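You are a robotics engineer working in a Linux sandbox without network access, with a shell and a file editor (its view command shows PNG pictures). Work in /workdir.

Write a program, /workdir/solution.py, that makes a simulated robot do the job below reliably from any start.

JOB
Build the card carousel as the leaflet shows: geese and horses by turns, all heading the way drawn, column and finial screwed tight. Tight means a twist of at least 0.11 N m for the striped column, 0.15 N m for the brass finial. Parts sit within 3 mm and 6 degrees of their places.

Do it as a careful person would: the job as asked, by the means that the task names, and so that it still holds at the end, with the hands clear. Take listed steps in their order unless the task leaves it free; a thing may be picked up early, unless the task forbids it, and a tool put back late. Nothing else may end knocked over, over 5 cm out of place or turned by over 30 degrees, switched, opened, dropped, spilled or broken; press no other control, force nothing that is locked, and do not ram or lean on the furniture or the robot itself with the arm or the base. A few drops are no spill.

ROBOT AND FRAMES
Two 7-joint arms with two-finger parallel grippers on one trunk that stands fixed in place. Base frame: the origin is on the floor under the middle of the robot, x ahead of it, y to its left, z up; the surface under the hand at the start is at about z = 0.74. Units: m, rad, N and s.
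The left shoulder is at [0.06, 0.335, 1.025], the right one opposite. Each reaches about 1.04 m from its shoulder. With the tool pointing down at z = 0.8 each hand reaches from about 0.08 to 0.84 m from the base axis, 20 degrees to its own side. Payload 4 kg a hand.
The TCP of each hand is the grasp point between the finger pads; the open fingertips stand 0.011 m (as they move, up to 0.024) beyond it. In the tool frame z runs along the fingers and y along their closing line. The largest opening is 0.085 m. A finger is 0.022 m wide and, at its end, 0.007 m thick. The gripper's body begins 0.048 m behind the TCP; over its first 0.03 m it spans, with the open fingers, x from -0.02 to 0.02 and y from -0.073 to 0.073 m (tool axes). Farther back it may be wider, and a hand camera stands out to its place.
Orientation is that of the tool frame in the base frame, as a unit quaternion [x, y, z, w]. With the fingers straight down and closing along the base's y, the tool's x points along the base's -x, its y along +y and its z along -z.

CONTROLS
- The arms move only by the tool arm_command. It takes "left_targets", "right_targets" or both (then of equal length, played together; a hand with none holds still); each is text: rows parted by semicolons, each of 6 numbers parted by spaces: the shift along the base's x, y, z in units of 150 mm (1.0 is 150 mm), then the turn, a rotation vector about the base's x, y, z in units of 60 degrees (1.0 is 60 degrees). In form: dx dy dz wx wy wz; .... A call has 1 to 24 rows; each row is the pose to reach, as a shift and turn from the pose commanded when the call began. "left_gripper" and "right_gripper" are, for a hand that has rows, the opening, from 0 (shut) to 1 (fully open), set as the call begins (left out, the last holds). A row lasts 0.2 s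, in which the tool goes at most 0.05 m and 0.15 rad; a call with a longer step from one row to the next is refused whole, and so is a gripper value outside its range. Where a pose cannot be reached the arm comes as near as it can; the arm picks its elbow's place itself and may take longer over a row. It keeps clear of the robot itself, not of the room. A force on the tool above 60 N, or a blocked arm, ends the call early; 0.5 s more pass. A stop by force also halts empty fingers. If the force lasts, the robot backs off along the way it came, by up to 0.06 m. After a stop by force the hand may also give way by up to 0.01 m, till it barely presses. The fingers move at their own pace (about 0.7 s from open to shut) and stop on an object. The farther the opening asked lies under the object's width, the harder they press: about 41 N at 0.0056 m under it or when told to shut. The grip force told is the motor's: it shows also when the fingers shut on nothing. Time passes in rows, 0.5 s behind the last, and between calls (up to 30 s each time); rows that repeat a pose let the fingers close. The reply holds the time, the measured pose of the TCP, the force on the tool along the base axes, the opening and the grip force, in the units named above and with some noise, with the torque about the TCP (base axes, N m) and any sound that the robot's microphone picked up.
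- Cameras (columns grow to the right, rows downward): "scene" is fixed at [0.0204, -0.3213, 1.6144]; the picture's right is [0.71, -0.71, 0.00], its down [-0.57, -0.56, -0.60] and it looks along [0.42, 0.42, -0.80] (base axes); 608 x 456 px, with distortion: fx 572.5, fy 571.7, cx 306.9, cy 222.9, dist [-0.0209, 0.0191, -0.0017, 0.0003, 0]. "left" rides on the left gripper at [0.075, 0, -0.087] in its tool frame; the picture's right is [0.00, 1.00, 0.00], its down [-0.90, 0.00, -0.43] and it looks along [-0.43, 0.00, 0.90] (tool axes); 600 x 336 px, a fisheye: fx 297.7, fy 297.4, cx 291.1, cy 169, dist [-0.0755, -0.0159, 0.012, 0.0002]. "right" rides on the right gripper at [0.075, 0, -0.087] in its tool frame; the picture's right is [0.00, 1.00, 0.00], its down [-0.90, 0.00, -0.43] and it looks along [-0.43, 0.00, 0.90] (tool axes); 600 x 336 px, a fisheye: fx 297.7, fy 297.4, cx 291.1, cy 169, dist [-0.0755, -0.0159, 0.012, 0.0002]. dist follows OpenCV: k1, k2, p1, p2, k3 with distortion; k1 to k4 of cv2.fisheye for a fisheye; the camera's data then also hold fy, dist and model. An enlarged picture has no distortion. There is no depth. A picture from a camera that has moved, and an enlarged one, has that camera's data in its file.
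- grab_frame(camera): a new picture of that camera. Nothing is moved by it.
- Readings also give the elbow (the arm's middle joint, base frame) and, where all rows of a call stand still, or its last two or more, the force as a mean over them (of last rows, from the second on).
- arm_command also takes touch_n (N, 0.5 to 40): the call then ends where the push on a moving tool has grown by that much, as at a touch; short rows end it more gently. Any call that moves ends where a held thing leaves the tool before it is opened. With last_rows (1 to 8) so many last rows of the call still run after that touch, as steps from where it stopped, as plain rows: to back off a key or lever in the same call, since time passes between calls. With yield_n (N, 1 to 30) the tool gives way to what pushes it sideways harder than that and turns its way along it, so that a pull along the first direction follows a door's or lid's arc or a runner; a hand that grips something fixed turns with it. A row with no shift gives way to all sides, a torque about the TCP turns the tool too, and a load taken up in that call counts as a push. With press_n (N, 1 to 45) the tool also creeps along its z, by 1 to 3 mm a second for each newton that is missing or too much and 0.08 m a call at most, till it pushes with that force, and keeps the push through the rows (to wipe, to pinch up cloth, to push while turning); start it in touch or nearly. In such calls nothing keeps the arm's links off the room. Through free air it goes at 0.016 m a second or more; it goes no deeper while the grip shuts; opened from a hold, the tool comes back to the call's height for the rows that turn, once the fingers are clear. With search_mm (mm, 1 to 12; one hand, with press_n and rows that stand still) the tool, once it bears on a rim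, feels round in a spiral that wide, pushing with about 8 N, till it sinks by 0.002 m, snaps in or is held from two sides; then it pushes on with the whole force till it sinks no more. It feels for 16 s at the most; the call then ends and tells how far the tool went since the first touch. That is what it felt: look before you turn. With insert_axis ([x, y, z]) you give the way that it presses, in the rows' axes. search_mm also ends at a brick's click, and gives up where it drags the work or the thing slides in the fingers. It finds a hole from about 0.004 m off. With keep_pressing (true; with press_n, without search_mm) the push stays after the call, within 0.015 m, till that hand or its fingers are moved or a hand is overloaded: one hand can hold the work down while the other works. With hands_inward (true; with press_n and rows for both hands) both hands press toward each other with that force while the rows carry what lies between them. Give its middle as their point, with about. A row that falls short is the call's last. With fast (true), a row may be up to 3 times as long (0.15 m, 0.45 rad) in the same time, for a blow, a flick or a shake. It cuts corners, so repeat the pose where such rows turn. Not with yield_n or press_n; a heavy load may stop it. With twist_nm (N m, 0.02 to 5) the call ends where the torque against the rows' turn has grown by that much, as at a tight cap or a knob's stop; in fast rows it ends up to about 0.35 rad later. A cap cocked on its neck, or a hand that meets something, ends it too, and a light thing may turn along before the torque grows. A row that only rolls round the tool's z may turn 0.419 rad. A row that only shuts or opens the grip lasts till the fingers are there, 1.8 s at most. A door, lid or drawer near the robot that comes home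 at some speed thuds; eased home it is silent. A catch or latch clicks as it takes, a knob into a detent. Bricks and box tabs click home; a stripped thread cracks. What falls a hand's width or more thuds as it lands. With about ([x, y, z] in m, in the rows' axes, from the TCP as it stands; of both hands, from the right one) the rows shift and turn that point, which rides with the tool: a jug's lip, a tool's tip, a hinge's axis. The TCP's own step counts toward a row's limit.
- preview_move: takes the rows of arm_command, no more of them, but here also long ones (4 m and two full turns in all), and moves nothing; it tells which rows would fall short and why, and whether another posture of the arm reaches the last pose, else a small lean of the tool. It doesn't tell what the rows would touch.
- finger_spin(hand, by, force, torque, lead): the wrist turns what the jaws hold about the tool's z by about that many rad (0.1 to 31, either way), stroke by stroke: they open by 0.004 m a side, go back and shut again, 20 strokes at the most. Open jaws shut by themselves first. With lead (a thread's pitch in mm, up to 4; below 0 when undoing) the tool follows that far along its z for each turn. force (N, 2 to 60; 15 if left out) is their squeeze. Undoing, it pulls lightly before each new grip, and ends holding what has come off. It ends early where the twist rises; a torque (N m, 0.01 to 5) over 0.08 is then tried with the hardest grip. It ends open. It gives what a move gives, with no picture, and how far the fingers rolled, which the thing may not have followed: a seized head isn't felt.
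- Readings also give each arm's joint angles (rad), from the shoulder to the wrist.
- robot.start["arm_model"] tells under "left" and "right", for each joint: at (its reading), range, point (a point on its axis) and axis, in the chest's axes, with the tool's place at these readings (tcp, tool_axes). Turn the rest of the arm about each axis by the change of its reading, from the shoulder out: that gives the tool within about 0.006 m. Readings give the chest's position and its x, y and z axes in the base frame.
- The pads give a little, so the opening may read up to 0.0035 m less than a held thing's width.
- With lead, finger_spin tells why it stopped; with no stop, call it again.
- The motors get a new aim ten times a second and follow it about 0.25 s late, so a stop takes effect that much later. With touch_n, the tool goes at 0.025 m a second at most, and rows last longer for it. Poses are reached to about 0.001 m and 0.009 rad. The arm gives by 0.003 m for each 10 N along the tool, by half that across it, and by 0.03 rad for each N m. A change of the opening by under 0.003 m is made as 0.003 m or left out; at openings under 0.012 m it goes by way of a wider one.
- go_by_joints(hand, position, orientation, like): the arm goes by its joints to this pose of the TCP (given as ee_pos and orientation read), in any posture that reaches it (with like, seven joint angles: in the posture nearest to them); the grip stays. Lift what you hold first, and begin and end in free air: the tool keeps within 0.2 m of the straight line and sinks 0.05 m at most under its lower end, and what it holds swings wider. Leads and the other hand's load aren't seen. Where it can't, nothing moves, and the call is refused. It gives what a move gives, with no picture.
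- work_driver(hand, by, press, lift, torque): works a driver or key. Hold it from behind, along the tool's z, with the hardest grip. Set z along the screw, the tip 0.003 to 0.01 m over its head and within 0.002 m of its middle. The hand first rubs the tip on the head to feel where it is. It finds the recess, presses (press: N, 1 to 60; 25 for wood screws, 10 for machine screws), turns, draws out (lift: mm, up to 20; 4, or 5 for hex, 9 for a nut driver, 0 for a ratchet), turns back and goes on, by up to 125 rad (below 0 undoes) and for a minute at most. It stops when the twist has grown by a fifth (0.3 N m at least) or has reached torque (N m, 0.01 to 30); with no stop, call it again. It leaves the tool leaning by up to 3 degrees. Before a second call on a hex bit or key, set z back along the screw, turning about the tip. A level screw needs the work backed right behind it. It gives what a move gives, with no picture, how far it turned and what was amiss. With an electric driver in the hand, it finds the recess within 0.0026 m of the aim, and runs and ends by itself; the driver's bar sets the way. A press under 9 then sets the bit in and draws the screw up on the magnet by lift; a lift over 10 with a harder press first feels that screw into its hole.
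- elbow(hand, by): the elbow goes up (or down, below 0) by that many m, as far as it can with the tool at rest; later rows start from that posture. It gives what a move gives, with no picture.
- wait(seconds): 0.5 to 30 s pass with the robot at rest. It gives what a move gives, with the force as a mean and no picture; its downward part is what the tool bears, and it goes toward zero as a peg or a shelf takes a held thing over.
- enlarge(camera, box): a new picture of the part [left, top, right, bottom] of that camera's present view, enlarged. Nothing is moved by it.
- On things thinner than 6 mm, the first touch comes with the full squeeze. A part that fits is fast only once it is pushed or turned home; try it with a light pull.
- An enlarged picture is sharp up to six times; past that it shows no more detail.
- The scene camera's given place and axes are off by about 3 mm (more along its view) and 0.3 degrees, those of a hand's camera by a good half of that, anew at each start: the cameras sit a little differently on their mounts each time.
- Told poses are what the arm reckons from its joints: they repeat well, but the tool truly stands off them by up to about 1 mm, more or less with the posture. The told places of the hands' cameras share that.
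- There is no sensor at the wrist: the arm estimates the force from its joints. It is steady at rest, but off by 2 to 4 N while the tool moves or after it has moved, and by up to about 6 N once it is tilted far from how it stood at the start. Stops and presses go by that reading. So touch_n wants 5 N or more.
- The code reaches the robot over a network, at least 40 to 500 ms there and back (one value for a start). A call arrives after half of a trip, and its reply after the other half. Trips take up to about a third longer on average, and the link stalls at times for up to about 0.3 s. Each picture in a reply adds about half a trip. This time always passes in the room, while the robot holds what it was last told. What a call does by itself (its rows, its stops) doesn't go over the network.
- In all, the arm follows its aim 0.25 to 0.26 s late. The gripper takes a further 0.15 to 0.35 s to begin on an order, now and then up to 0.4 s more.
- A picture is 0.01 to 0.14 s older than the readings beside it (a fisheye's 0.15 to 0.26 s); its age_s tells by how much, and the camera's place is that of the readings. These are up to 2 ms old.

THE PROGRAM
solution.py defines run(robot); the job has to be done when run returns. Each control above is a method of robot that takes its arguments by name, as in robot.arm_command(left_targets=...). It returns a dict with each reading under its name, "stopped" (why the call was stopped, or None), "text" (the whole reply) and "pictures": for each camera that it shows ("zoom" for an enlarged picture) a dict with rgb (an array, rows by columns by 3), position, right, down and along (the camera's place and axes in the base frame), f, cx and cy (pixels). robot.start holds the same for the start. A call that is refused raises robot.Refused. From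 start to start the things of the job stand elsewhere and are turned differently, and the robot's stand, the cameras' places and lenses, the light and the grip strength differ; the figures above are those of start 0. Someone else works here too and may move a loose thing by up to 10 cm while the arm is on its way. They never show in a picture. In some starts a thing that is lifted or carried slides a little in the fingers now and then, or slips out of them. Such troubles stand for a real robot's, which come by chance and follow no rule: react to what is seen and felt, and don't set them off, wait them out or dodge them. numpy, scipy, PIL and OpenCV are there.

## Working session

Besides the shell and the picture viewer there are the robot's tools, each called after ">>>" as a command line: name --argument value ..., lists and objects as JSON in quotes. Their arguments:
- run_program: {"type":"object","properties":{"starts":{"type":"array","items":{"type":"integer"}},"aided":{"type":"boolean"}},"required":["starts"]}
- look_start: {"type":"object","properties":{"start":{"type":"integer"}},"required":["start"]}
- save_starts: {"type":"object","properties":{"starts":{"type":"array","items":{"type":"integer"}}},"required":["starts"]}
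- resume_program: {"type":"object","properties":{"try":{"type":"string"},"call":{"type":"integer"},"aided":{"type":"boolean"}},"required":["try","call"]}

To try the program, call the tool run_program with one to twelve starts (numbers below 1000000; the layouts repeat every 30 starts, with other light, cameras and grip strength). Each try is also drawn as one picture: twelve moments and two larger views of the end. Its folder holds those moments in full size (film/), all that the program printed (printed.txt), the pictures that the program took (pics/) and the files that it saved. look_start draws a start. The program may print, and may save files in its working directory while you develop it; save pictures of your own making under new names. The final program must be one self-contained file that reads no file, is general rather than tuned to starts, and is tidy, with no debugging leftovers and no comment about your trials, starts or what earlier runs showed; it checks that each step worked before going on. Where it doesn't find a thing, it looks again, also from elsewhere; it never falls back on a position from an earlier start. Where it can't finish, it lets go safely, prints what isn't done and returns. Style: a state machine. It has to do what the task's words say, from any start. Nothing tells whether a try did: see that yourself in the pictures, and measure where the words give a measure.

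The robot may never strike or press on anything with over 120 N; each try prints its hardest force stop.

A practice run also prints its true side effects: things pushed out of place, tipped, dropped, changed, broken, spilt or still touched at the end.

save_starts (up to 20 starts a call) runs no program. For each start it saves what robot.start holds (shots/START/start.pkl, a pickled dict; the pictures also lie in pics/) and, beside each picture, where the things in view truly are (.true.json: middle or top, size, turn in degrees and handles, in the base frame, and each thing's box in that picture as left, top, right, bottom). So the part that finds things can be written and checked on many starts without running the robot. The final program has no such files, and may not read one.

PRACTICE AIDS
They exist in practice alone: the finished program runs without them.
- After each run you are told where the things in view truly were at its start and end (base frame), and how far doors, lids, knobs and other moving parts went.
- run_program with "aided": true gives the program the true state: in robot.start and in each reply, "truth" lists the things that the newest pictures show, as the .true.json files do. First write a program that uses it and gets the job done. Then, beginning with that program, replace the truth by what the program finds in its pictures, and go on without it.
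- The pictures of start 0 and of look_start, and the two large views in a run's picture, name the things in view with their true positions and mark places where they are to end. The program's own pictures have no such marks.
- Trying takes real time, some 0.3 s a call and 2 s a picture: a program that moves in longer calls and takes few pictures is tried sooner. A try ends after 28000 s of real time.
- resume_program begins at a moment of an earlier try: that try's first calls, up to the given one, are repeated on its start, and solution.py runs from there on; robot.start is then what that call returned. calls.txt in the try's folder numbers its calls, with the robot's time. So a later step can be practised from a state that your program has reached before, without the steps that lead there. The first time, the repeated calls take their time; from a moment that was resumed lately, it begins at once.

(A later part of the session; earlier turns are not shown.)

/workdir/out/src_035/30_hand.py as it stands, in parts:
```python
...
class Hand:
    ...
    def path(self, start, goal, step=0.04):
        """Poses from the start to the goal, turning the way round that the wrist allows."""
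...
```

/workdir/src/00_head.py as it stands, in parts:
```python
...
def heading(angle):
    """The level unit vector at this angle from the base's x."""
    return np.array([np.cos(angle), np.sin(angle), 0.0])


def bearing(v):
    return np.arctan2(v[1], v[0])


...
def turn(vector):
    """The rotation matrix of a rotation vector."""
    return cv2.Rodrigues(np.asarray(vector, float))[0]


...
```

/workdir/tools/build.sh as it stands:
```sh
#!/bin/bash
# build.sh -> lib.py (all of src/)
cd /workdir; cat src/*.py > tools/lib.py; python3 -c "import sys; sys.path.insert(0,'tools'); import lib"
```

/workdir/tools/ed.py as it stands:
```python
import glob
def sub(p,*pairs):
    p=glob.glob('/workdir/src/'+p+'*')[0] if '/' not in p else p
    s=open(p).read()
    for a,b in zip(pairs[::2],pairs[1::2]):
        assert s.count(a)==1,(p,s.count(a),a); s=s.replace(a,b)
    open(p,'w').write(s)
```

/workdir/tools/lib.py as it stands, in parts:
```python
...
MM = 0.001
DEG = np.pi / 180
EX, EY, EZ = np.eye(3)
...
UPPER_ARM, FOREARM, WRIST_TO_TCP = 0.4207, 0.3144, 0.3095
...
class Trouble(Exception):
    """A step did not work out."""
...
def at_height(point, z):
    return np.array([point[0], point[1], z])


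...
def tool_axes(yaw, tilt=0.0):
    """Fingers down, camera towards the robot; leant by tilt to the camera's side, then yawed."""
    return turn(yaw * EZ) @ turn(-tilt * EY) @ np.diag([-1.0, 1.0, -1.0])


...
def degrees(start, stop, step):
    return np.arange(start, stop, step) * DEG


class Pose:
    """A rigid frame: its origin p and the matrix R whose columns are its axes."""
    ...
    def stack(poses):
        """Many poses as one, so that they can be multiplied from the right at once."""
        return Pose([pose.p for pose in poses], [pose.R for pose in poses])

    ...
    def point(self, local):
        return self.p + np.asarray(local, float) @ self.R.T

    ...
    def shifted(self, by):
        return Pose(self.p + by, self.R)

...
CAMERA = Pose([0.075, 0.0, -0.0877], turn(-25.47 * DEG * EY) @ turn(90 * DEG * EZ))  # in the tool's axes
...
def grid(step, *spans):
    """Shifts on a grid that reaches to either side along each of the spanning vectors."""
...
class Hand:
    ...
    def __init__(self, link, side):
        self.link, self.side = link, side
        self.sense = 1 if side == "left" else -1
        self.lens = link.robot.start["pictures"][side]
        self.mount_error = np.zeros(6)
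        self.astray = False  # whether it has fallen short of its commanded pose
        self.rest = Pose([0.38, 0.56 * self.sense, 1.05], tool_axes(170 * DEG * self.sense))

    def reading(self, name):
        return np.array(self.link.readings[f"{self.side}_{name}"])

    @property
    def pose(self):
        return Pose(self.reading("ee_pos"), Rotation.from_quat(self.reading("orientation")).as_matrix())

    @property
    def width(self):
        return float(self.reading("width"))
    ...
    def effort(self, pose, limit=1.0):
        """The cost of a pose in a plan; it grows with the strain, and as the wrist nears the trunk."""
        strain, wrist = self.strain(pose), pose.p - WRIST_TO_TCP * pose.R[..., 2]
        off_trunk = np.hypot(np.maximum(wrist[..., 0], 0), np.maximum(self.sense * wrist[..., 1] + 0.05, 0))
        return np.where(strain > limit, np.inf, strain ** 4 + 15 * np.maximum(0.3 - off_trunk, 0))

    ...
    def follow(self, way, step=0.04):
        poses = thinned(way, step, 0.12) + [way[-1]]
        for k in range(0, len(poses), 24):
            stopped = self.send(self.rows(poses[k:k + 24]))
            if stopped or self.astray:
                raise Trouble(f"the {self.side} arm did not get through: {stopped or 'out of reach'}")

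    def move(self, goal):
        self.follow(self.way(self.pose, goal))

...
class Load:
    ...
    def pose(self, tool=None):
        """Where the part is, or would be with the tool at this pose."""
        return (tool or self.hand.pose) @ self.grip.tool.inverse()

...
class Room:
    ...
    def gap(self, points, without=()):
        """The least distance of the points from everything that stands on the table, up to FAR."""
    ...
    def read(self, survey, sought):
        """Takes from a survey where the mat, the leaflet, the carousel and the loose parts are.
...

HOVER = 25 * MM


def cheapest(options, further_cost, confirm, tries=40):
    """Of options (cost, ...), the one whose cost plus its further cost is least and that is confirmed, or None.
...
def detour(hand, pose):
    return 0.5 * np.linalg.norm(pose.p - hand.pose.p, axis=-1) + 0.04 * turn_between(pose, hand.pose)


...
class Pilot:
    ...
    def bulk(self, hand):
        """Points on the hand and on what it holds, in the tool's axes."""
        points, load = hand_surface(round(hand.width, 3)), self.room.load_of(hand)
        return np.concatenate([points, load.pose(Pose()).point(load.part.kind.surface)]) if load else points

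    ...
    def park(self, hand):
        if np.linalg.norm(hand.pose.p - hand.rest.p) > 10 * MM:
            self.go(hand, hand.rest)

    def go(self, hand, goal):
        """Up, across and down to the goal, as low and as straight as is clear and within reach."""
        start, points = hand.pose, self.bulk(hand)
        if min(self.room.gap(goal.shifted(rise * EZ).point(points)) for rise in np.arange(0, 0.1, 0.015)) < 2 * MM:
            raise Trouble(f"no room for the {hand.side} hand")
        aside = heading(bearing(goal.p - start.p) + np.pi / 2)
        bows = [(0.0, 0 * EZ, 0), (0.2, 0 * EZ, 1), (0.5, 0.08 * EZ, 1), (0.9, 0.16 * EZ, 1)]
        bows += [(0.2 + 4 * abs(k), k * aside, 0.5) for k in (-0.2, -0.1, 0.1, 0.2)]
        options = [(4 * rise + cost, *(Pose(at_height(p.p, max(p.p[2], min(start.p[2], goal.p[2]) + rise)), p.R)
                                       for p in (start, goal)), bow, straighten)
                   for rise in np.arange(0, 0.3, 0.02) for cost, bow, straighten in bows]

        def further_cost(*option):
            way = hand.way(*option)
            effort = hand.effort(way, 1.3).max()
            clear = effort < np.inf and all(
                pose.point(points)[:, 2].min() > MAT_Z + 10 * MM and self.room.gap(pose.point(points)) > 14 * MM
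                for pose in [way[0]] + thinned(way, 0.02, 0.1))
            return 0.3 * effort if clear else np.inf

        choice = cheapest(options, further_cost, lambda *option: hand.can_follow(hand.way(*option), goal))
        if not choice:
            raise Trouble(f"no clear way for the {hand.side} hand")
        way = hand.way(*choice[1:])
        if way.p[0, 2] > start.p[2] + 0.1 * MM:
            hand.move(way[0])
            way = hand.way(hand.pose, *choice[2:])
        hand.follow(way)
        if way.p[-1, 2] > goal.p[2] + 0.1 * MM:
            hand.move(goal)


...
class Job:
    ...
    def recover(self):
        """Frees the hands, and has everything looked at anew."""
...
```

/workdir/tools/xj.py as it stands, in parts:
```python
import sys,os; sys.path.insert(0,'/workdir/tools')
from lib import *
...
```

View /workdir/runs/051_start95/film.png

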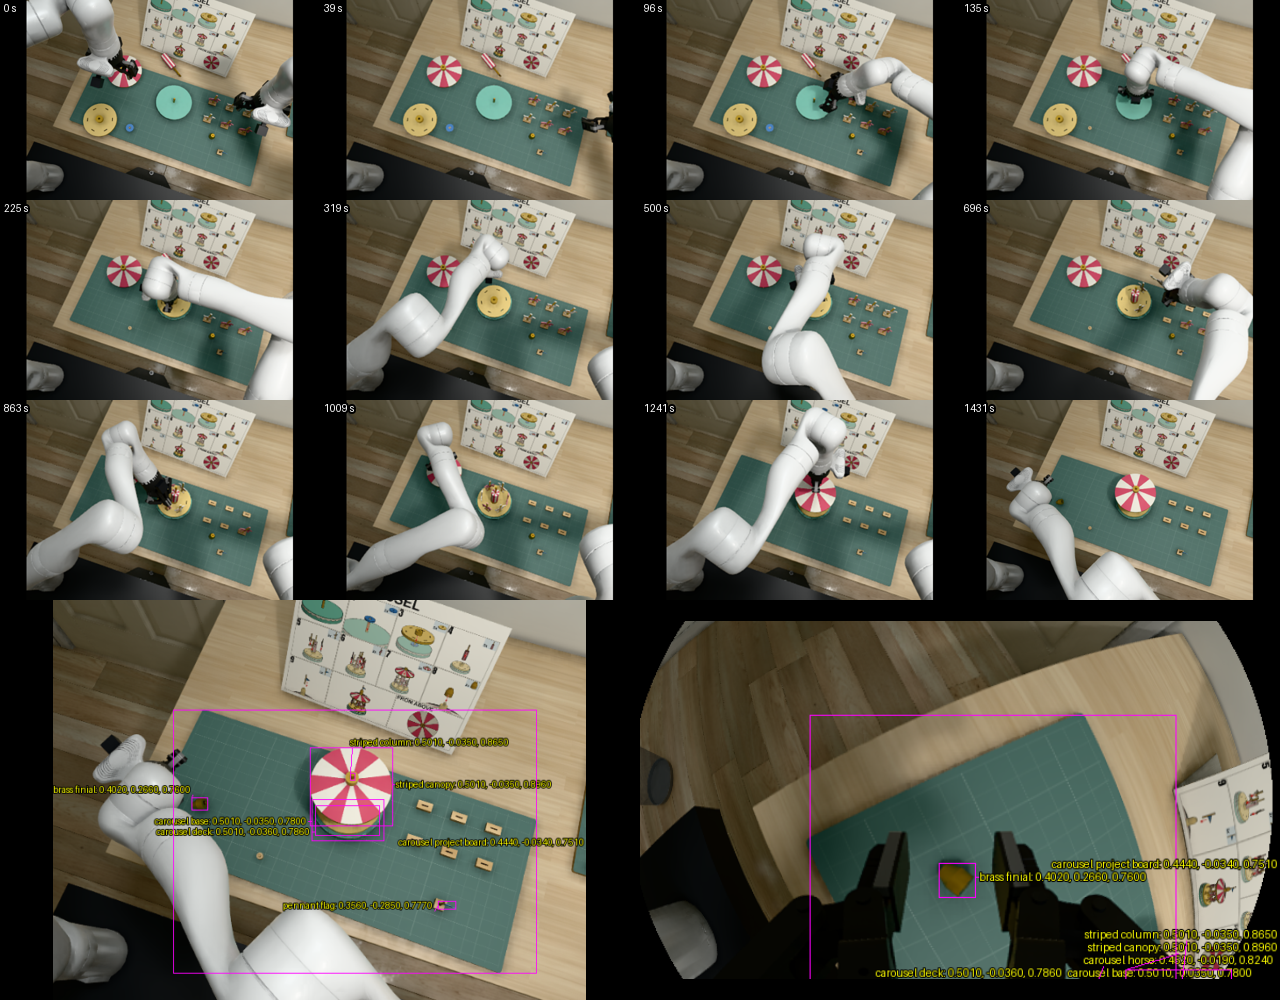

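```bash
cd /workdir && ls runs/051_start95 runs/051_start95/film; awk '$1>=968 && $1<=1072 {printf "%s %s %s; ", $1,$2,substr($4,1,4)}' runs/051_start95/calls.txt; for n in 1114 1118 1127; do cat runs/051_start95/pics/${n}_zoom.json; echo; done
```

```text
runs/051_start95:
calls.txt
film
film.png
pics
printed.txt
solution.py

runs/051_start95/film:
00_0s.png
01_39s.png
02_96s.png
03_135s.png
04_225s.png
05_319s.png
06_500s.png
07_696s.png
08_863s.png
09_1009s.png
10_1241s.png
11_1431s.png
968 1261.5 arm_; 969 1263.4 arm_; 970 1265.4 arm_; 971 1266.8 arm_; 972 1266.8 prev; 973 1271.8 arm_; 974 1271.9 prev; 975 1272.0 prev; 976 1274.8 arm_; 977 1276.2 arm_; 978 1276.3 grab; 979 1276.4 prev; 980 1276.5 prev; 981 1278.8 arm_; 982 1278.9 grab; 983 1279.0 prev; 984 1279.1 prev; 985 1280.9 arm_; 986 1281.0 grab; 987 1281.2 prev; 988 1281.2 prev; 989 1283.6 arm_; 990 1283.7 grab; 991 1283.9 prev; 992 1284.0 prev; 993 1287.2 arm_; 994 1287.3 grab; 995 1287.4 prev; 996 1287.5 prev; 997 1289.3 arm_; 998 1289.4 grab; 999 1289.5 prev; 1000 1289.6 prev; 1001 1291.4 arm_; 1002 1291.4 grab; 1003 1291.6 prev; 1004 1291.7 prev; 1005 1293.2 arm_; 1006 1293.3 grab; 1007 1294.9 prev; 1008 1299.6 arm_; 1009 1299.7 prev; 1010 1299.8 prev; 1011 1299.9 prev; 1012 1302.7 arm_; 1013 1302.8 prev; 1014 1302.9 prev; 1015 1306.2 arm_; 1016 1308.0 arm_; 1017 1308.1 grab; 1018 1308.2 prev; 1019 1308.3 prev; 1020 1310.1 arm_; 1021 1310.2 grab; 1022 1310.3 prev; 1023 1310.4 prev; 1024 1312.2 arm_; 1025 1312.3 grab; 1026 1312.4 prev; 1027 1312.5 prev; 1028 1314.5 arm_; 1029 1314.6 grab; 1030 1314.7 prev; 1031 1317.2 arm_; 1032 1317.3 prev; 1033 1317.4 prev; 1034 1320.3 arm_; 1035 1320.3 grab; 1036 1320.5 prev; 1037 1320.5 prev; 1038 1323.7 arm_; 1039 1323.8 grab; 1040 1323.9 prev; 1041 1324.0 prev; 1042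 1325.8 arm_; 1043 1325.8 grab; 1044 1326.0 prev; 1045 1326.0 prev; 1046 1328.7 arm_; 1047 1328.8 grab; 1048 1333.4 prev; 1049 1335.2 arm_; 1050 1335.3 prev; 1051 1335.4 prev; 1052 1338.4 arm_; 1053 1339.4 arm_; 1054 1339.5 enla; 1055 1339.6 prev; 1056 1339.7 prev; 1057 1343.7 arm_; 1058 1343.8 enla; 1059 1352.6 prev; 1060 1355.2 arm_; 1061 1355.3 prev; 1062 1355.5 prev; 1063 1357.0 arm_; 1064 1357.5 prev; 1065 1363.0 arm_; 1066 1364.3 arm_; 1067 1364.4 enla; 1068 1365.7 arm_; 1069 1367.7 arm_; 1070 1369.0 arm_; 1071 1371.0 arm_; 1072 1371.8 prev; {"position": [0.4725, 0.4071, 0.9176], "right": [0.8649, -0.5019, -0.001], "down": [-0.3975, -0.6861, 0.6092], "along": [-0.3064, -0.5266, -0.7929], "f": 1328.6, "cx": 292.8, "cy": 499.7, "age_s": 0.233}
{"position": [0.5146, 0.2462, 0.8938], "right": [-0.704, -0.7102, 0.0018], "down": [-0.451, 0.4489, 0.7715], "along": [-0.5487, 0.5423, -0.6363], "f": 1330.0, "cx": 297.9, "cy": 497.1, "age_s": 0.231}
{"position": [0.4116, 0.3158, 0.9353], "right": [0.6892, -0.7246, -0.0024], "down": [-0.6853, -0.6507, -0.327], "along": [0.2354, 0.227, -0.945], "f": 1613.3, "cx": 303.4, "cy": -82.0, "age_s": 0.183}
```

```bash
cd /workdir && cat > /tmp/e.py <<'F'
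import sys; sys.path.insert(0,'/workdir/tools')
from ed import sub
sub('30_hand','''            self.astray = False
            self.link.call("go_by_joints", hand=self.side, position=self.reading("ee_pos").tolist(),
                           orientation=self.reading("orientation").tolist(), like=self.reading("joint angles").tolist())
''','''            self.astray = False
            self.swing(self.pose, self.reading("joint angles"))

    def swing(self, goal, like):
        """Goes by the joints, in the posture nearest to these angles; returns whether the robot took the order."""
        try:
            self.link.call("go_by_joints", hand=self.side, position=goal.p.tolist(), like=like.tolist(),
                           orientation=Rotation.from_matrix(goal.R).as_quat().tolist())
        except Trouble:
            return False
        return True
''','''        self.rest = Pose([0.38, 0.56 * self.sense, 1.05], tool_axes(170 * DEG * self.sense))
''','''        self.rest = Pose([0.38, 0.56 * self.sense, 1.05], tool_axes(170 * DEG * self.sense))
        self.easy_posture = self.reading("joint angles") * [1, 1, 1, 1, 1, 1, 0]
''')
sub('40_plan','''    def go(self, hand, goal):
        """Up, across and down to the goal, as low and as straight as is clear and within reach."""
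        start, points = hand.pose, self.bulk(hand)
        if min(self.room.gap(goal.shifted(rise * EZ).point(points)) for rise in np.arange(0, 0.1, 0.015)) < 2 * MM:
            raise Trouble(f"no room for the {hand.side} hand")
''','''    def go(self, hand, goal):
        """Up, across and down to the goal."""
        points = self.bulk(hand)
        if min(self.room.gap(goal.shifted(rise * EZ).point(points)) for rise in np.arange(0, 0.1, 0.015)) < 2 * MM:
            raise Trouble(f"no room for the {hand.side} hand")
        route = self.route(hand, goal)
        if not route:
            self.disentangle(hand)
            route = self.route(hand, goal)
        if not route:
            raise Trouble(f"no clear way for the {hand.side} hand")
        way = hand.way(*route)
        if way.p[0, 2] > hand.pose.p[2] + 0.1 * MM:
            hand.move(way[0])
            way = hand.way(hand.pose, *route[1:])
        hand.follow(way)
        if way.p[-1, 2] > goal.p[2] + 0.1 * MM:
            hand.move(goal)

    def route(self, hand, goal):
        """The arguments of the lowest and straightest way across that is clear and within reach, or None."""
        start, points = hand.pose, self.bulk(hand)
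''','''        if not choice:
            raise Trouble(f"no clear way for the {hand.side} hand")
        way = hand.way(*choice[1:])
        if way.p[0, 2] > start.p[2] + 0.1 * MM:
            hand.move(way[0])
            way = hand.way(hand.pose, *choice[2:])
        hand.follow(way)
        if way.p[-1, 2] > goal.p[2] + 0.1 * MM:
            hand.move(goal)
''','''        return choice and choice[1:]

    @staticmethod
    def disentangle(hand):
        """Takes an arm that finds no way on out of its posture by the joints: aloft first, then over its rest."""
        shifts = grid(0.06, 0.12 * EX, 0.12 * EY)
        poses = [Pose(at_height(hand.pose.p + shift, ALOFT), tool_axes(yaw))
                 for shift in shifts for yaw in degrees(0, 360, 45)]
        costs = hand.effort(Pose.stack(poses), 1.3) + 8 * detour(hand, Pose.stack(poses))
        if cheapest(zip(costs, poses), lambda pose: 0, lambda pose: hand.swing(pose, hand.reading("joint angles"))):
            hand.swing(Pose(at_height(hand.rest.p, ALOFT), hand.rest.R), hand.easy_posture)
''','HOVER = 25 * MM\n','HOVER = 25 * MM\nALOFT = 1.14  # a height at which a hand is well above all that stands on the table\n')
F
python /tmp/e.py; bash tools/build.sh
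cat > tools/xe.py <<'F'
import sys,os; sys.path.insert(0,'/workdir/tools')
import lib
from lib import *
np.set_printoptions(precision=2,suppress=True,linewidth=200)
def run(robot):
    j=Job(robot); P=j.pilot; f=open('log.txt','w'); rnd=np.random.default_rng(int(os.getcwd().split('_start')[-1]))
    def log(*a): print(*a,file=f,flush=True)
    call0=j.link.call; S=dict(pv=0,last='')
    def call(c,**a):
        try: r=call0(c,**a)
        except Trouble as t: log('     refused',str(t)[:200]); raise
        if c=='preview_move':
            S['pv']+=1
            if 'short' in r['text']: S['last']=r['text'][:220]
        elif c=='go_by_joints': log('     gbj',np.array(a['position']),r['stopped'],[l[:200] for l in r['text'].split('\n') if l and not l.startswith(('t:','left_','right_','chest','left j','right j','stopped'))],'q',np.array(r[a['hand']+'_joint angles']))
        elif 'out of reach' in r['text']: S['last']=[l[:200] for l in r['text'].split('\n') if 'out of reach' in l]
        return r
    j.link.call=call
    def show(t,h): log(t,h.side,h.pose.p,'z',h.pose.R[:,2],'q',h.reading('joint angles'),'wrist',h.pose.p-WRIST_TO_TCP*h.pose.R[:,2],'eff %.2f'%h.effort(h.pose,2))
    for h in j.hands: P.park(h); show('rest',h)
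    for k in range(10):
        h=j.hands[(k+1)%2]; s=h.sense
        goal=Pose([rnd.uniform(.36,.45),-s*rnd.uniform(.15,.3),rnd.uniform(.9,.95)],tool_axes(rnd.uniform(-np.pi,np.pi),-rnd.uniform(0,45)*DEG))
        if k==0: goal=Pose([.402,.266,.9],Rotation.from_matrix(np.array([[0.6892, -0.7246, -0.0024],[-0.6853, -0.6507, -0.327],[0.2354, 0.227, -0.945]]).T).as_matrix()@CAMERA.R.T)
        try:
            h.follow(h.way(h.pose,Pose([.5,0,1.0],goal.R))); h.follow(h.way(h.pose,goal))
            h.follow(h.way(h.pose,Pose(goal.p+[-.2,-s*.1,0],tool_axes(rnd.uniform(-np.pi,np.pi),-40*DEG))))
        except Trouble as t: log(k,'trouble',t,S['last'])
        show('  at',h); S['pv']=0
        try: j.recover(); show('  recovered',h); P.park(h); log('  parked, previews',S['pv'],S['last'] if S['pv']>5 else '')
        except Trouble as t:
            log('  FAILED',t,S['pv'],S['last']); show('  now',h)
            try: j.recover(); P.park(h); log('  parked at second try',S['pv'])
            except Trouble as t: log('  FAILED AGAIN',t); P.disentangle(h)
F
cat > solution.py <<'F'
import sys; sys.path.insert(0,'/workdir/tools')
from xe import run
F
```

```text
(no output)
```

>>> run_program --starts '[95,13]'

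```text
start 95: the program ran to its end; ended at 213 s after 88 calls; force stops 0; side effects: none; picture: runs/063_start95/film.png
truly, at the start (base frame, m): carousel base middle [0.499, -0.036, 0.78], turned -92.0 degrees; plastic washer middle [0.338, 0.104, 0.759], turned -92.0 degrees; carousel deck middle [0.332, 0.234, 0.762], turned -161.0 degrees; carousel goose middle [0.469, -0.19, 0.801], turned -92.0 degrees; carousel horse middle [0.467, -0.265, 0.801], turned -92.0 degrees; carousel goose middle [0.545, -0.342, 0.801], turned -92.0 degrees; carousel horse middle [0.549, -0.193, 0.801], turned -92.0 degrees; carousel goose middle [0.547, -0.267, 0.801], turned -92.0 degrees; carousel horse middle [0.465, -0.34, 0.801], turned -92.0 degrees; striped canopy middle [0.573, 0.218, 0.773], turned 5.0 degrees; pennant flag middle [0.356, -0.284, 0.777], turned -92.0 degrees; striped column middle [0.665, 0.024, 0.755], turned 144.0 degrees; brass finial middle [0.41, -0.226, 0.762], turned -170.0 degrees; carousel project board middle [0.444, -0.034, 0.751], turned -92.0 degrees; tree layer middle [0.576, -0.615, 0.799], turned -90.0 degrees; scalloped mount middle [0.624, -0.615, 0.799], turned -90.0 degrees
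truly, at the end (base frame, m): carousel base middle [0.499, -0.036, 0.78], turned -92.0 degrees; plastic washer middle [0.338, 0.104, 0.759], turned -92.0 degrees; carousel deck middle [0.332, 0.234, 0.762], turned -161.0 degrees; carousel goose middle [0.469, -0.19, 0.801], turned -92.0 degrees; carousel horse middle [0.467, -0.265, 0.801], turned -92.0 degrees; carousel goose middle [0.545, -0.342, 0.801], turned -92.0 degrees; carousel horse middle [0.549, -0.193, 0.801], turned -92.0 degrees; carousel goose middle [0.547, -0.267, 0.801], turned -92.0 degrees; carousel horse middle [0.465, -0.34, 0.801], turned -92.0 degrees; striped canopy middle [0.573, 0.218, 0.773], turned 5.0 degrees; pennant flag middle [0.356, -0.284, 0.777], turned -92.0 degrees; striped column middle [0.665, 0.024, 0.755], turned 144.0 degrees; brass finial middle [0.41, -0.226, 0.762], turned -170.0 degrees; tree layer middle [0.576, -0.615, 0.799], turned -90.0 degrees; battery light bar middle [0.529, -0.615, 0.757], turned -90.0 degrees; scalloped mount middle [0.624, -0.615, 0.799], turned -90.0 degrees

start 13: the program ran to its end; ended at 203 s after 76 calls; force stops 0; side effects: none; picture: runs/063_start13/film.png
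truly, at the start (base frame, m): carousel base middle [0.467, -0.12, 0.78], turned -90.0 degrees; plastic washer middle [0.302, 0.016, 0.759], turned -90.0 degrees; carousel deck middle [0.289, 0.139, 0.762], turned -161.0 degrees; carousel goose middle [0.441, -0.275, 0.801], turned -90.0 degrees; carousel horse middle [0.441, -0.35, 0.801], turned -90.0 degrees; carousel goose middle [0.521, -0.425, 0.801], turned -90.0 degrees; carousel horse middle [0.521, -0.275, 0.801], turned -90.0 degrees; carousel goose middle [0.521, -0.35, 0.801], turned -90.0 degrees; carousel horse middle [0.441, -0.425, 0.801], turned -90.0 degrees; striped canopy middle [0.495, 0.145, 0.773], turned -90.0 degrees; pennant flag middle [0.331, -0.372, 0.777], turned -90.0 degrees; striped column middle [0.507, 0.015, 0.814], turned -90.0 degrees; brass finial middle [0.325, -0.162, 0.762], turned 128.0 degrees; carousel project board middle [0.412, -0.12, 0.751], turned -90.0 degrees; carousel leaflet middle [0.757, -0.12, 0.873], turned -88.0 degrees; scalloped mount middle [0.573, -0.665, 0.799], turned -90.0 degrees
truly, at the end (base frame, m): carousel base middle [0.467, -0.12, 0.78], turned -90.0 degrees; plastic washer middle [0.302, 0.016, 0.759], turned -90.0 degrees; carousel deck middle [0.289, 0.139, 0.762], turned -161.0 degrees; carousel goose middle [0.441, -0.275, 0.801], turned -90.0 degrees; carousel horse middle [0.441, -0.35, 0.801], turned -90.0 degrees; carousel goose middle [0.521, -0.425, 0.801], turned -90.0 degrees; carousel horse middle [0.521, -0.275, 0.801], turned -90.0 degrees; carousel goose middle [0.521, -0.35, 0.801], turned -90.0 degrees; carousel horse middle [0.441, -0.425, 0.801], turned -90.0 degrees; striped canopy middle [0.495, 0.145, 0.773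], turned -90.0 degrees; pennant flag middle [0.331, -0.372, 0.777], turned -90.0 degrees; striped column middle [0.507, 0.015, 0.814], turned -90.0 degrees; brass finial middle [0.325, -0.162, 0.762], turned 128.0 degrees; tree layer middle [0.526, -0.665, 0.799], turned -90.0 degrees; battery light bar middle [0.479, -0.665, 0.757], turned -90.0 degrees; scalloped mount middle [0.573, -0.665, 0.799], turned -90.0 degrees
```

```bash
cd /workdir && cat runs/063_start95/log.txt | cut -c1-330
```

```text
rest left [0.38 0.56 1.05] z [-0.01  0.   -1.  ] q [-0.64  0.21 -0.02  1.6   0.01  1.33  0.79] wrist [0.38 0.56 1.36] eff 0.01
rest right [ 0.38 -0.56  1.05] z [-0.  0. -1.] q [-1.23  0.31 -0.81  1.58  0.23  1.35  0.57] wrist [ 0.38 -0.56  1.36] eff 0.00
0 trouble the right arm did not get through: out of reach ['right hand out of reach, approached as far as the arm can: row 20 (row 20: joint 4 at its end (1 is at the shoulder); short by 0.01 m and 0.105 rad)']
  at right [0.22 0.36 0.9 ] z [-0.55  0.13 -0.83] q [ 1.09  1.39 -0.61  0.04  0.01  1.82  1.56] wrist [0.39 0.31 1.16] eff 1.41
     gbj [0.22 0.36 0.9 ] None [] q [ 1.08  1.38 -0.61  0.07  0.01  1.8   1.56]
     gbj [0.22 0.35 0.91] None [] q [ 1.1   1.38 -0.61  0.02  0.01  1.84  1.55]
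  recovered right [0.22 0.35 0.91] z [-0.54  0.14 -0.83] q [ 1.1   1.38 -0.61  0.02  0.01  1.84  1.55] wrist [0.39 0.31 1.17] eff 1.40
  parked, previews 1 
1 trouble the left arm did not get through: out of reach ['left hand out of reach, approached as far as the arm can: row 7 (row 7: joint 4, 6 at its end (1 is at the shoulder); short by 0.019 m and 0.0 rad)']
  at left [ 0.4  -0.22  0.95] z [-0.17  0.1  -0.98] q [ 0.96  1.24 -0.69  0.06  0.58  2.03  2.62] wrist [ 0.45 -0.25  1.25] eff 1.66
     gbj [ 0.4  -0.22  0.95] None [] q [ 0.96  1.24 -0.69  0.07  0.58  2.02  2.62]
     gbj [ 0.4  -0.22  0.96] None [] q [ 0.97  1.24 -0.65  0.04  0.54  2.05  2.63]
  recovered left [ 0.4  -0.22  0.96] z [-0.17  0.09 -0.98] q [ 0.97  1.24 -0.65  0.04  0.54  2.05  2.63] wrist [ 0.45 -0.24  1.27] eff 1.73
  parked, previews 1 
2 trouble the right arm did not get through: out of reach ['right hand out of reach, approached as far as the arm can: row 9 (row 9: joint 6 at its end (1 is at the shoulder); short by 0.018 m and 0.105 rad)']
  at right [0.26 0.27 0.94] z [-0.56 -0.05 -0.83] q [ 1.02  1.32 -0.49  0.06 -0.07  2.07  1.95] wrist [0.43 0.28 1.19] eff 1.96
     gbj [0.26 0.27 0.94] None [] q [ 1.01  1.32 -0.49  0.06 -0.07  2.07  1.94]
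     gbj [0.26 0.27 0.94] None [] q [ 1.01  1.32 -0.49  0.06 -0.07  2.07  1.94]
  recovered right [0.26 0.27 0.94] z [-0.56 -0.05 -0.83] q [ 1.01  1.32 -0.49  0.06 -0.07  2.07  1.94] wrist [0.43 0.28 1.2 ] eff 1.98
  parked, previews 1 
3 trouble the left arm did not get through: out of reach ['left hand out of reach, approached as far as the arm can: row 18 (row 18: the arm would meet the other arm; short by 0.005 m and 0.087 rad)']
  at left [ 0.29 -0.31  0.93] z [ 0.27  0.16 -0.95] q [ 1.35  1.22 -0.18  0.17  0.49  1.85  0.47] wrist [ 0.21 -0.36  1.23] eff 2.75
     gbj [ 0.29 -0.31  0.93] None [] q [ 1.35  1.22 -0.18  0.17  0.49  1.85  0.47]
     refused go_by_joints was refused: it found no way there; nothing moved
  recovered left [ 0.29 -0.31  0.94] z [ 0.27  0.16 -0.95] q [ 1.35  1.22 -0.18  0.15  0.49  1.87  0.48] wrist [ 0.21 -0.36  1.23] eff 2.78
  parked, previews 1 
4 trouble the right arm did not get through: out of reach ['right hand out of reach, approached as far as the arm can: row 3 (row 3: joint 4 at its end (1 is at the shoulder); short by 0.009 m and 0.052 rad)']
  at right [0.4  0.29 0.94] z [-0.3   0.19 -0.93] q [ 0.9   1.26 -0.15  0.08 -0.23  1.81  1.45] wrist [0.49 0.23 1.23] eff 1.37
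     gbj [0.4  0.29 0.94] None [] q [ 0.9   1.26 -0.15  0.08 -0.23  1.81  1.45]
     gbj [0.4  0.29 0.95] None [] q [ 0.91  1.26 -0.14  0.04 -0.24  1.84  1.44]
  recovered right [0.4  0.29 0.95] z [-0.3   0.2  -0.93] q [ 0.91  1.26 -0.14  0.04 -0.24  1.84  1.44] wrist [0.49 0.23 1.24] eff 1.39
  parked, previews 1 
5 trouble the left arm did not get through: out of reach ['left hand out of reach, approached as far as the arm can: row 6 (row 6: joint 6 at its end (1 is at the shoulder); short by 0.015 m and 0.087 rad)']
  at left [ 0.31 -0.24  0.92] z [-0.47  0.09 -0.88] q [ 0.97  1.31 -0.18  0.1  -0.23  2.06  2.11] wrist [ 0.46 -0.27  1.19] eff 2.01
     gbj [ 0.31 -0.24  0.92] None [] q [ 0.97  1.31 -0.18  0.1  -0.23  2.06  2.11]
     gbj [ 0.31 -0.24  0.92] None [] q [ 0.97  1.3  -0.34  0.11 -0.08  2.05  2.09]
  recovered left [ 0.31 -0.24  0.92] z [-0.47  0.08 -0.88] q [ 0.97  1.3  -0.34  0.11 -0.08  2.05  2.09] wrist [ 0.46 -0.26  1.19] eff 2.05
  parked, previews 1 
6 trouble the right arm did not get through: out of reach ['right hand out of reach, approached as far as the arm can: row 3 (row 3: the arm would meet the other arm; short by 0.012 m and 0.035 rad)']
  at right [0.31 0.26 0.92] z [ 0.33 -0.13 -0.93] q [ 1.5   0.97  0.46  0.81 -0.01  1.43 -1.69] wrist [0.2  0.31 1.21] eff 1.90
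     gbj [0.31 0.26 0.92] None [] q [ 1.5   0.97  0.46  0.81 -0.01  1.43 -1.69]
  recovered right [0.31 0.26 1.02] z [ 0.33 -0.13 -0.93] q [ 1.16  1.03 -0.92  0.53  1.12  1.88 -1.96] wrist [0.2  0.3  1.31] eff 2.31
  parked, previews 1 
7 trouble the left arm did not get through: out of reach ['left hand out of reach, approached as far as the arm can: row 3 (row 3: joint 4, 6 at its end (1 is at the shoulder); short by 0.014 m and 0.035 rad)']
  at left [ 0.34 -0.25  0.94] z [ 0.28  0.33 -0.9 ] q [ 1.31  1.28  0.36  0.04  0.07  2.05 -1.93] wrist [ 0.25 -0.35  1.22] eff 2.48
     gbj [ 0.34 -0.25  0.94] None [] q [ 1.31  1.28  0.36  0.04  0.07  2.05 -1.93]
     gbj [ 0.34 -0.25  0.95] None [] q [ 1.31  1.26  0.36  0.04  0.07  2.05 -1.93]
  recovered left [ 0.34 -0.25  0.95] z [ 0.29  0.33 -0.9 ] q [ 1.31  1.26  0.36  0.04  0.07  2.05 -1.93] wrist [ 0.25 -0.35  1.23] eff 2.48
  parked, previews 1 
  at right [0.22 0.39 0.94] z [-0.38  0.52 -0.77] q [ 0.7   1.38 -1.66  1.    1.12  1.13  0.51] wrist [0.33 0.23 1.17] eff 0.19
  recovered right [0.22 0.39 1.02] z [-0.38  0.52 -0.77] q [ 0.76  1.27 -1.71  0.85  1.06  1.27  0.55] wrist [0.33 0.23 1.26] eff 0.36
  parked, previews 1 
  at left [ 0.22 -0.38  0.9 ] z [ 0.16 -0.62 -0.76] q [ 1.54  0.74  0.32  1.52 -0.74  0.25  0.6 ] wrist [ 0.17 -0.18  1.14] eff 3.13
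  recovered left [ 0.23 -0.38  1.  ] z [ 0.17 -0.62 -0.76] q [ 1.64  0.64  0.51  1.41 -0.61  0.51  0.42] wrist [ 0.17 -0.18  1.24] eff 2.23
  parked, previews 1 
```

```bash
cd /workdir && python - <<'F'
s=open('tools/xe.py').read()
a=s.index("        goal=Pose([rnd"); b=s.index("        except Trouble as t: log(k,'trouble'")
s=s[:a]+'''        p=np.array([rnd.uniform(.36,.45),-s*rnd.uniform(.1,.28),rnd.uniform(.88,.9)]); out=bearing(p-SHOULDER[h.side])
        def tool(az,tilt,spin): return turn(tilt*np.cross(-EZ,heading(az)))@tool_axes(spin)
        spin=rnd.uniform(-np.pi,np.pi); az=out+rnd.uniform(-.5,.5)
        try:
            h.follow(h.way(h.pose,Pose([.5,0,1.0],tool(az,20*DEG,spin)))); h.follow(h.way(h.pose,Pose(p,tool(az,rnd.uniform(45,70)*DEG,spin))))
            h.follow(h.way(h.pose,Pose(p+[rnd.uniform(-.1,.05),0,.03],tool(az+rnd.uniform(-1,1),rnd.uniform(40,60)*DEG,spin+rnd.uniform(-2,2)))))
'''+s[b:]
s=s.replace("show('  at',h); S['pv']=0","S['pv']=0").replace("range(10)","range(14)")
open('tools/xe.py','w').write(s)
F
```

```text
(no output)
```

>>> run_program --starts '[95]'

```text
start 95: the program ran to its end; ended at 250 s after 96 calls; force stops 0; side effects: none; picture: runs/064_start95/film.png
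truly, at the start (base frame, m): carousel base middle [0.499, -0.036, 0.78], turned -92.0 degrees; plastic washer middle [0.338, 0.104, 0.759], turned -92.0 degrees; carousel deck middle [0.332, 0.234, 0.762], turned -161.0 degrees; carousel goose middle [0.469, -0.19, 0.801], turned -92.0 degrees; carousel horse middle [0.467, -0.265, 0.801], turned -92.0 degrees; carousel goose middle [0.545, -0.342, 0.801], turned -92.0 degrees; carousel horse middle [0.549, -0.193, 0.801], turned -92.0 degrees; carousel goose middle [0.547, -0.267, 0.801], turned -92.0 degrees; carousel horse middle [0.465, -0.34, 0.801], turned -92.0 degrees; striped canopy middle [0.573, 0.218, 0.773], turned 5.0 degrees; pennant flag middle [0.356, -0.284, 0.777], turned -92.0 degrees; striped column middle [0.665, 0.024, 0.755], turned 144.0 degrees; brass finial middle [0.41, -0.226, 0.762], turned -170.0 degrees; carousel project board middle [0.444, -0.034, 0.751], turned -92.0 degrees; tree layer middle [0.576, -0.615, 0.799], turned -90.0 degrees; scalloped mount middle [0.624, -0.615, 0.799], turned -90.0 degrees
truly, at the end (base frame, m): carousel base middle [0.499, -0.036, 0.78], turned -92.0 degrees; plastic washer middle [0.338, 0.104, 0.759], turned -92.0 degrees; carousel deck middle [0.332, 0.234, 0.762], turned -161.0 degrees; carousel goose middle [0.469, -0.19, 0.801], turned -92.0 degrees; carousel horse middle [0.467, -0.265, 0.801], turned -92.0 degrees; carousel goose middle [0.545, -0.342, 0.801], turned -92.0 degrees; carousel horse middle [0.549, -0.193, 0.801], turned -92.0 degrees; carousel goose middle [0.547, -0.267, 0.801], turned -92.0 degrees; carousel horse middle [0.465, -0.34, 0.801], turned -92.0 degrees; striped canopy middle [0.573, 0.218, 0.773],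 turned 5.0 degrees; pennant flag middle [0.356, -0.284, 0.777], turned -92.0 degrees; striped column middle [0.665, 0.024, 0.755], turned 144.0 degrees; brass finial middle [0.41, -0.226, 0.762], turned -170.0 degrees; tree layer middle [0.576, -0.615, 0.799], turned -90.0 degrees; battery light bar middle [0.529, -0.615, 0.757], turned -90.0 degrees; scalloped mount middle [0.624, -0.615, 0.799], turned -90.0 degrees
```

```bash
cd /workdir && cat runs/064_start95/log.txt | cut -c1-260
```

```text
rest left [0.38 0.56 1.05] z [-0.  0. -1.] q [-0.64  0.21 -0.02  1.6   0.01  1.33  0.8 ] wrist [0.38 0.56 1.36] eff 0.01
rest right [ 0.38 -0.56  1.05] z [ 0.   -0.01 -1.  ] q [-1.23  0.3  -0.81  1.59  0.23  1.34  0.57] wrist [ 0.38 -0.56  1.36] eff 0.00
  recovered right [0.29 0.25 1.01] z [ 0.05  0.83 -0.56] q [ 0.99  0.41 -0.01  1.95  1.29 -0.43 -0.41] wrist [ 0.27 -0.    1.19] eff 1.10
  parked, previews 1 
  recovered left [ 0.43 -0.16  1.01] z [-0.04 -0.82 -0.58] q [-0.1   0.81 -1.13  1.72 -0.11  0.36  0.34] wrist [0.44 0.09 1.19] eff 0.18
  parked, previews 1 
2 trouble the right arm did not get through: out of reach ['right hand out of reach, approached as far as the arm can: row 14 (row 14: joint 6, 7 at its end (1 is at the shoulder); short by 0.006 m and 0.0 rad)']
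     gbj [ 0.49 -0.04  1.  ] None [] q [ 1.21  1.16  2.01  1.62  1.69 -2.   -3.06]
  recovered right [ 0.49 -0.04  1.  ] z [ 0.11  0.3  -0.95] q [ 1.21  1.16  2.01  1.62  1.69 -2.   -3.06] wrist [ 0.46 -0.13  1.3 ] eff 0.00
  parked, previews 1 
  recovered left [ 0.39 -0.11  1.02] z [ 0.59 -0.55 -0.59] q [ 0.44  0.34 -0.78  2.13  1.93  0.53  0.48] wrist [0.21 0.05 1.2 ] eff 2.15
  parked, previews 1 
4 trouble the right arm did not get through: out of reach ['right hand out of reach, approached as far as the arm can: row 14 (row 14: joint 6, 7 at its end (1 is at the shoulder); short by 0.037 m and 0.052 rad)']
     gbj [ 0.48 -0.07  1.01] None [] q [ 1.24  1.29  2.23  1.73  1.69 -2.05 -3.06]
  recovered right [ 0.48 -0.07  1.01] z [ 0.24  0.18 -0.95] q [ 1.24  1.29  2.23  1.73  1.69 -2.05 -3.06] wrist [ 0.41 -0.13  1.3 ] eff 0.01
  parked, previews 1 
  recovered left [ 0.41 -0.11  1.02] z [ 0.35 -0.78 -0.51] q [-0.02  0.45 -0.91  2.19  0.25 -0.31 -0.91] wrist [0.3  0.14 1.18] eff 1.62
  parked, previews 1 
6 trouble the right arm did not get through: out of reach ['right hand out of reach, approached as far as the arm can: row 10 (row 10: joint 6, 7 at its end (1 is at the shoulder); short by 0.011 m and 0.035 rad)']
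     gbj [ 0.45 -0.24  1.02] None [] q [ 0.95  1.06  2.1   1.77  2.06 -2.05 -3.06]
  recovered right [ 0.45 -0.24  1.02] z [ 0.05  0.19 -0.98] q [ 0.95  1.06  2.1   1.77  2.06 -2.05 -3.06] wrist [ 0.43 -0.3   1.33] eff 0.01
  parked, previews 1 
  recovered left [ 0.39 -0.18  1.02] z [ 0.63 -0.35 -0.69] q [ 0.47  0.9  -1.45  1.74  1.73  1.45 -2.33] wrist [ 0.19 -0.07  1.23] eff 1.76
  parked, previews 1 
  recovered right [0.29 0.18 1.02] z [ 0.56  0.37 -0.74] q [1.51 0.34 0.1  1.82 0.88 0.66 2.85] wrist [0.11 0.07 1.25] eff 3.35
  parked, previews 1 
9 trouble the left arm did not get through: out of reach ['left hand out of reach, approached as far as the arm can: row 1 (row 1: joint 6, 7 at its end (1 is at the shoulder); short by 0.006 m and 0.122 rad)']
     gbj [ 0.31 -0.27  0.9 ] None [] q [ 0.97  2.09 -2.88  1.85 -0.37 -2.05 -3.06]
     gbj [ 0.31 -0.27  0.9 ] None [] q [ 0.97  2.08 -2.88  1.85 -0.37 -2.05 -3.06]
  recovered left [ 0.31 -0.27  0.9 ] z [ 0.16 -0.69 -0.71] q [ 0.97  2.08 -2.88  1.85 -0.37 -2.05 -3.06] wrist [ 0.26 -0.06  1.12] eff 1.88
  parked, previews 1 
  recovered right [0.45 0.24 1.02] z [ 0.66  0.28 -0.7 ] q [ 1.24  0.59  0.07  1.43 -2.3  -0.7   2.49] wrist [0.25 0.15 1.24] eff 0.81
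  FAILED the right arm did not get through: out of reach 2 ['right hand out of reach, approached as far as the arm can: row 7 (row 7: joint 7 at its end (1 is at the shoulder); short by 0.005 m and 0.035 rad)']
  now right [0.44 0.12 1.04] z [ 0.58  0.24 -0.78] q [ 0.29  0.84 -1.51  1.65 -1.61 -1.43  3.06] wrist [0.26 0.04 1.28] eff 0.61
     gbj [0.44 0.12 1.04] None [] q [ 0.29  0.85 -1.52  1.65 -1.6  -1.45  3.06]
  parked at second try 3
11 trouble the left arm did not get through: out of reach ['left hand out of reach, approached as far as the arm can: row 14 (row 14: joint 6, 7 at its end (1 is at the shoulder); short by 0.019 m and 0.052 rad)']
     gbj [0.49 0.06 1.  ] None [] q [-0.03  1.39 -2.26  1.66 -1.55 -2.04  3.06]
  recovered left [0.49 0.05 1.  ] z [ 0.23 -0.21 -0.95] q [-0.03  1.39 -2.26  1.66 -1.55 -2.04  3.06] wrist [0.42 0.12 1.3 ] eff 0.01
  parked, previews 1 
  recovered right [0.42 0.25 1.02] z [-0.26  0.69 -0.68] q [ 0.64  0.73 -0.11  1.22 -0.83  1.04  1.83] wrist [0.5  0.04 1.23] eff 0.10
  parked, previews 1 
13 trouble the left arm did not get through: out of reach ['left hand out of reach, approached as far as the arm can: row 9 (row 9: joint 6, 7 at its end (1 is at the shoulder); short by 0.025 m and 0.122 rad)']
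     gbj [0.42 0.35 1.03] None [] q [-0.81  1.27 -2.28  1.72 -2.1  -2.05  3.06]
  recovered left [0.42 0.35 1.03] z [ 0.01 -0.13 -0.99] q [-0.81  1.27 -2.28  1.72 -2.1  -2.05  3.06] wrist [0.42 0.39 1.34] eff 0.03
  parked, previews 1 
```

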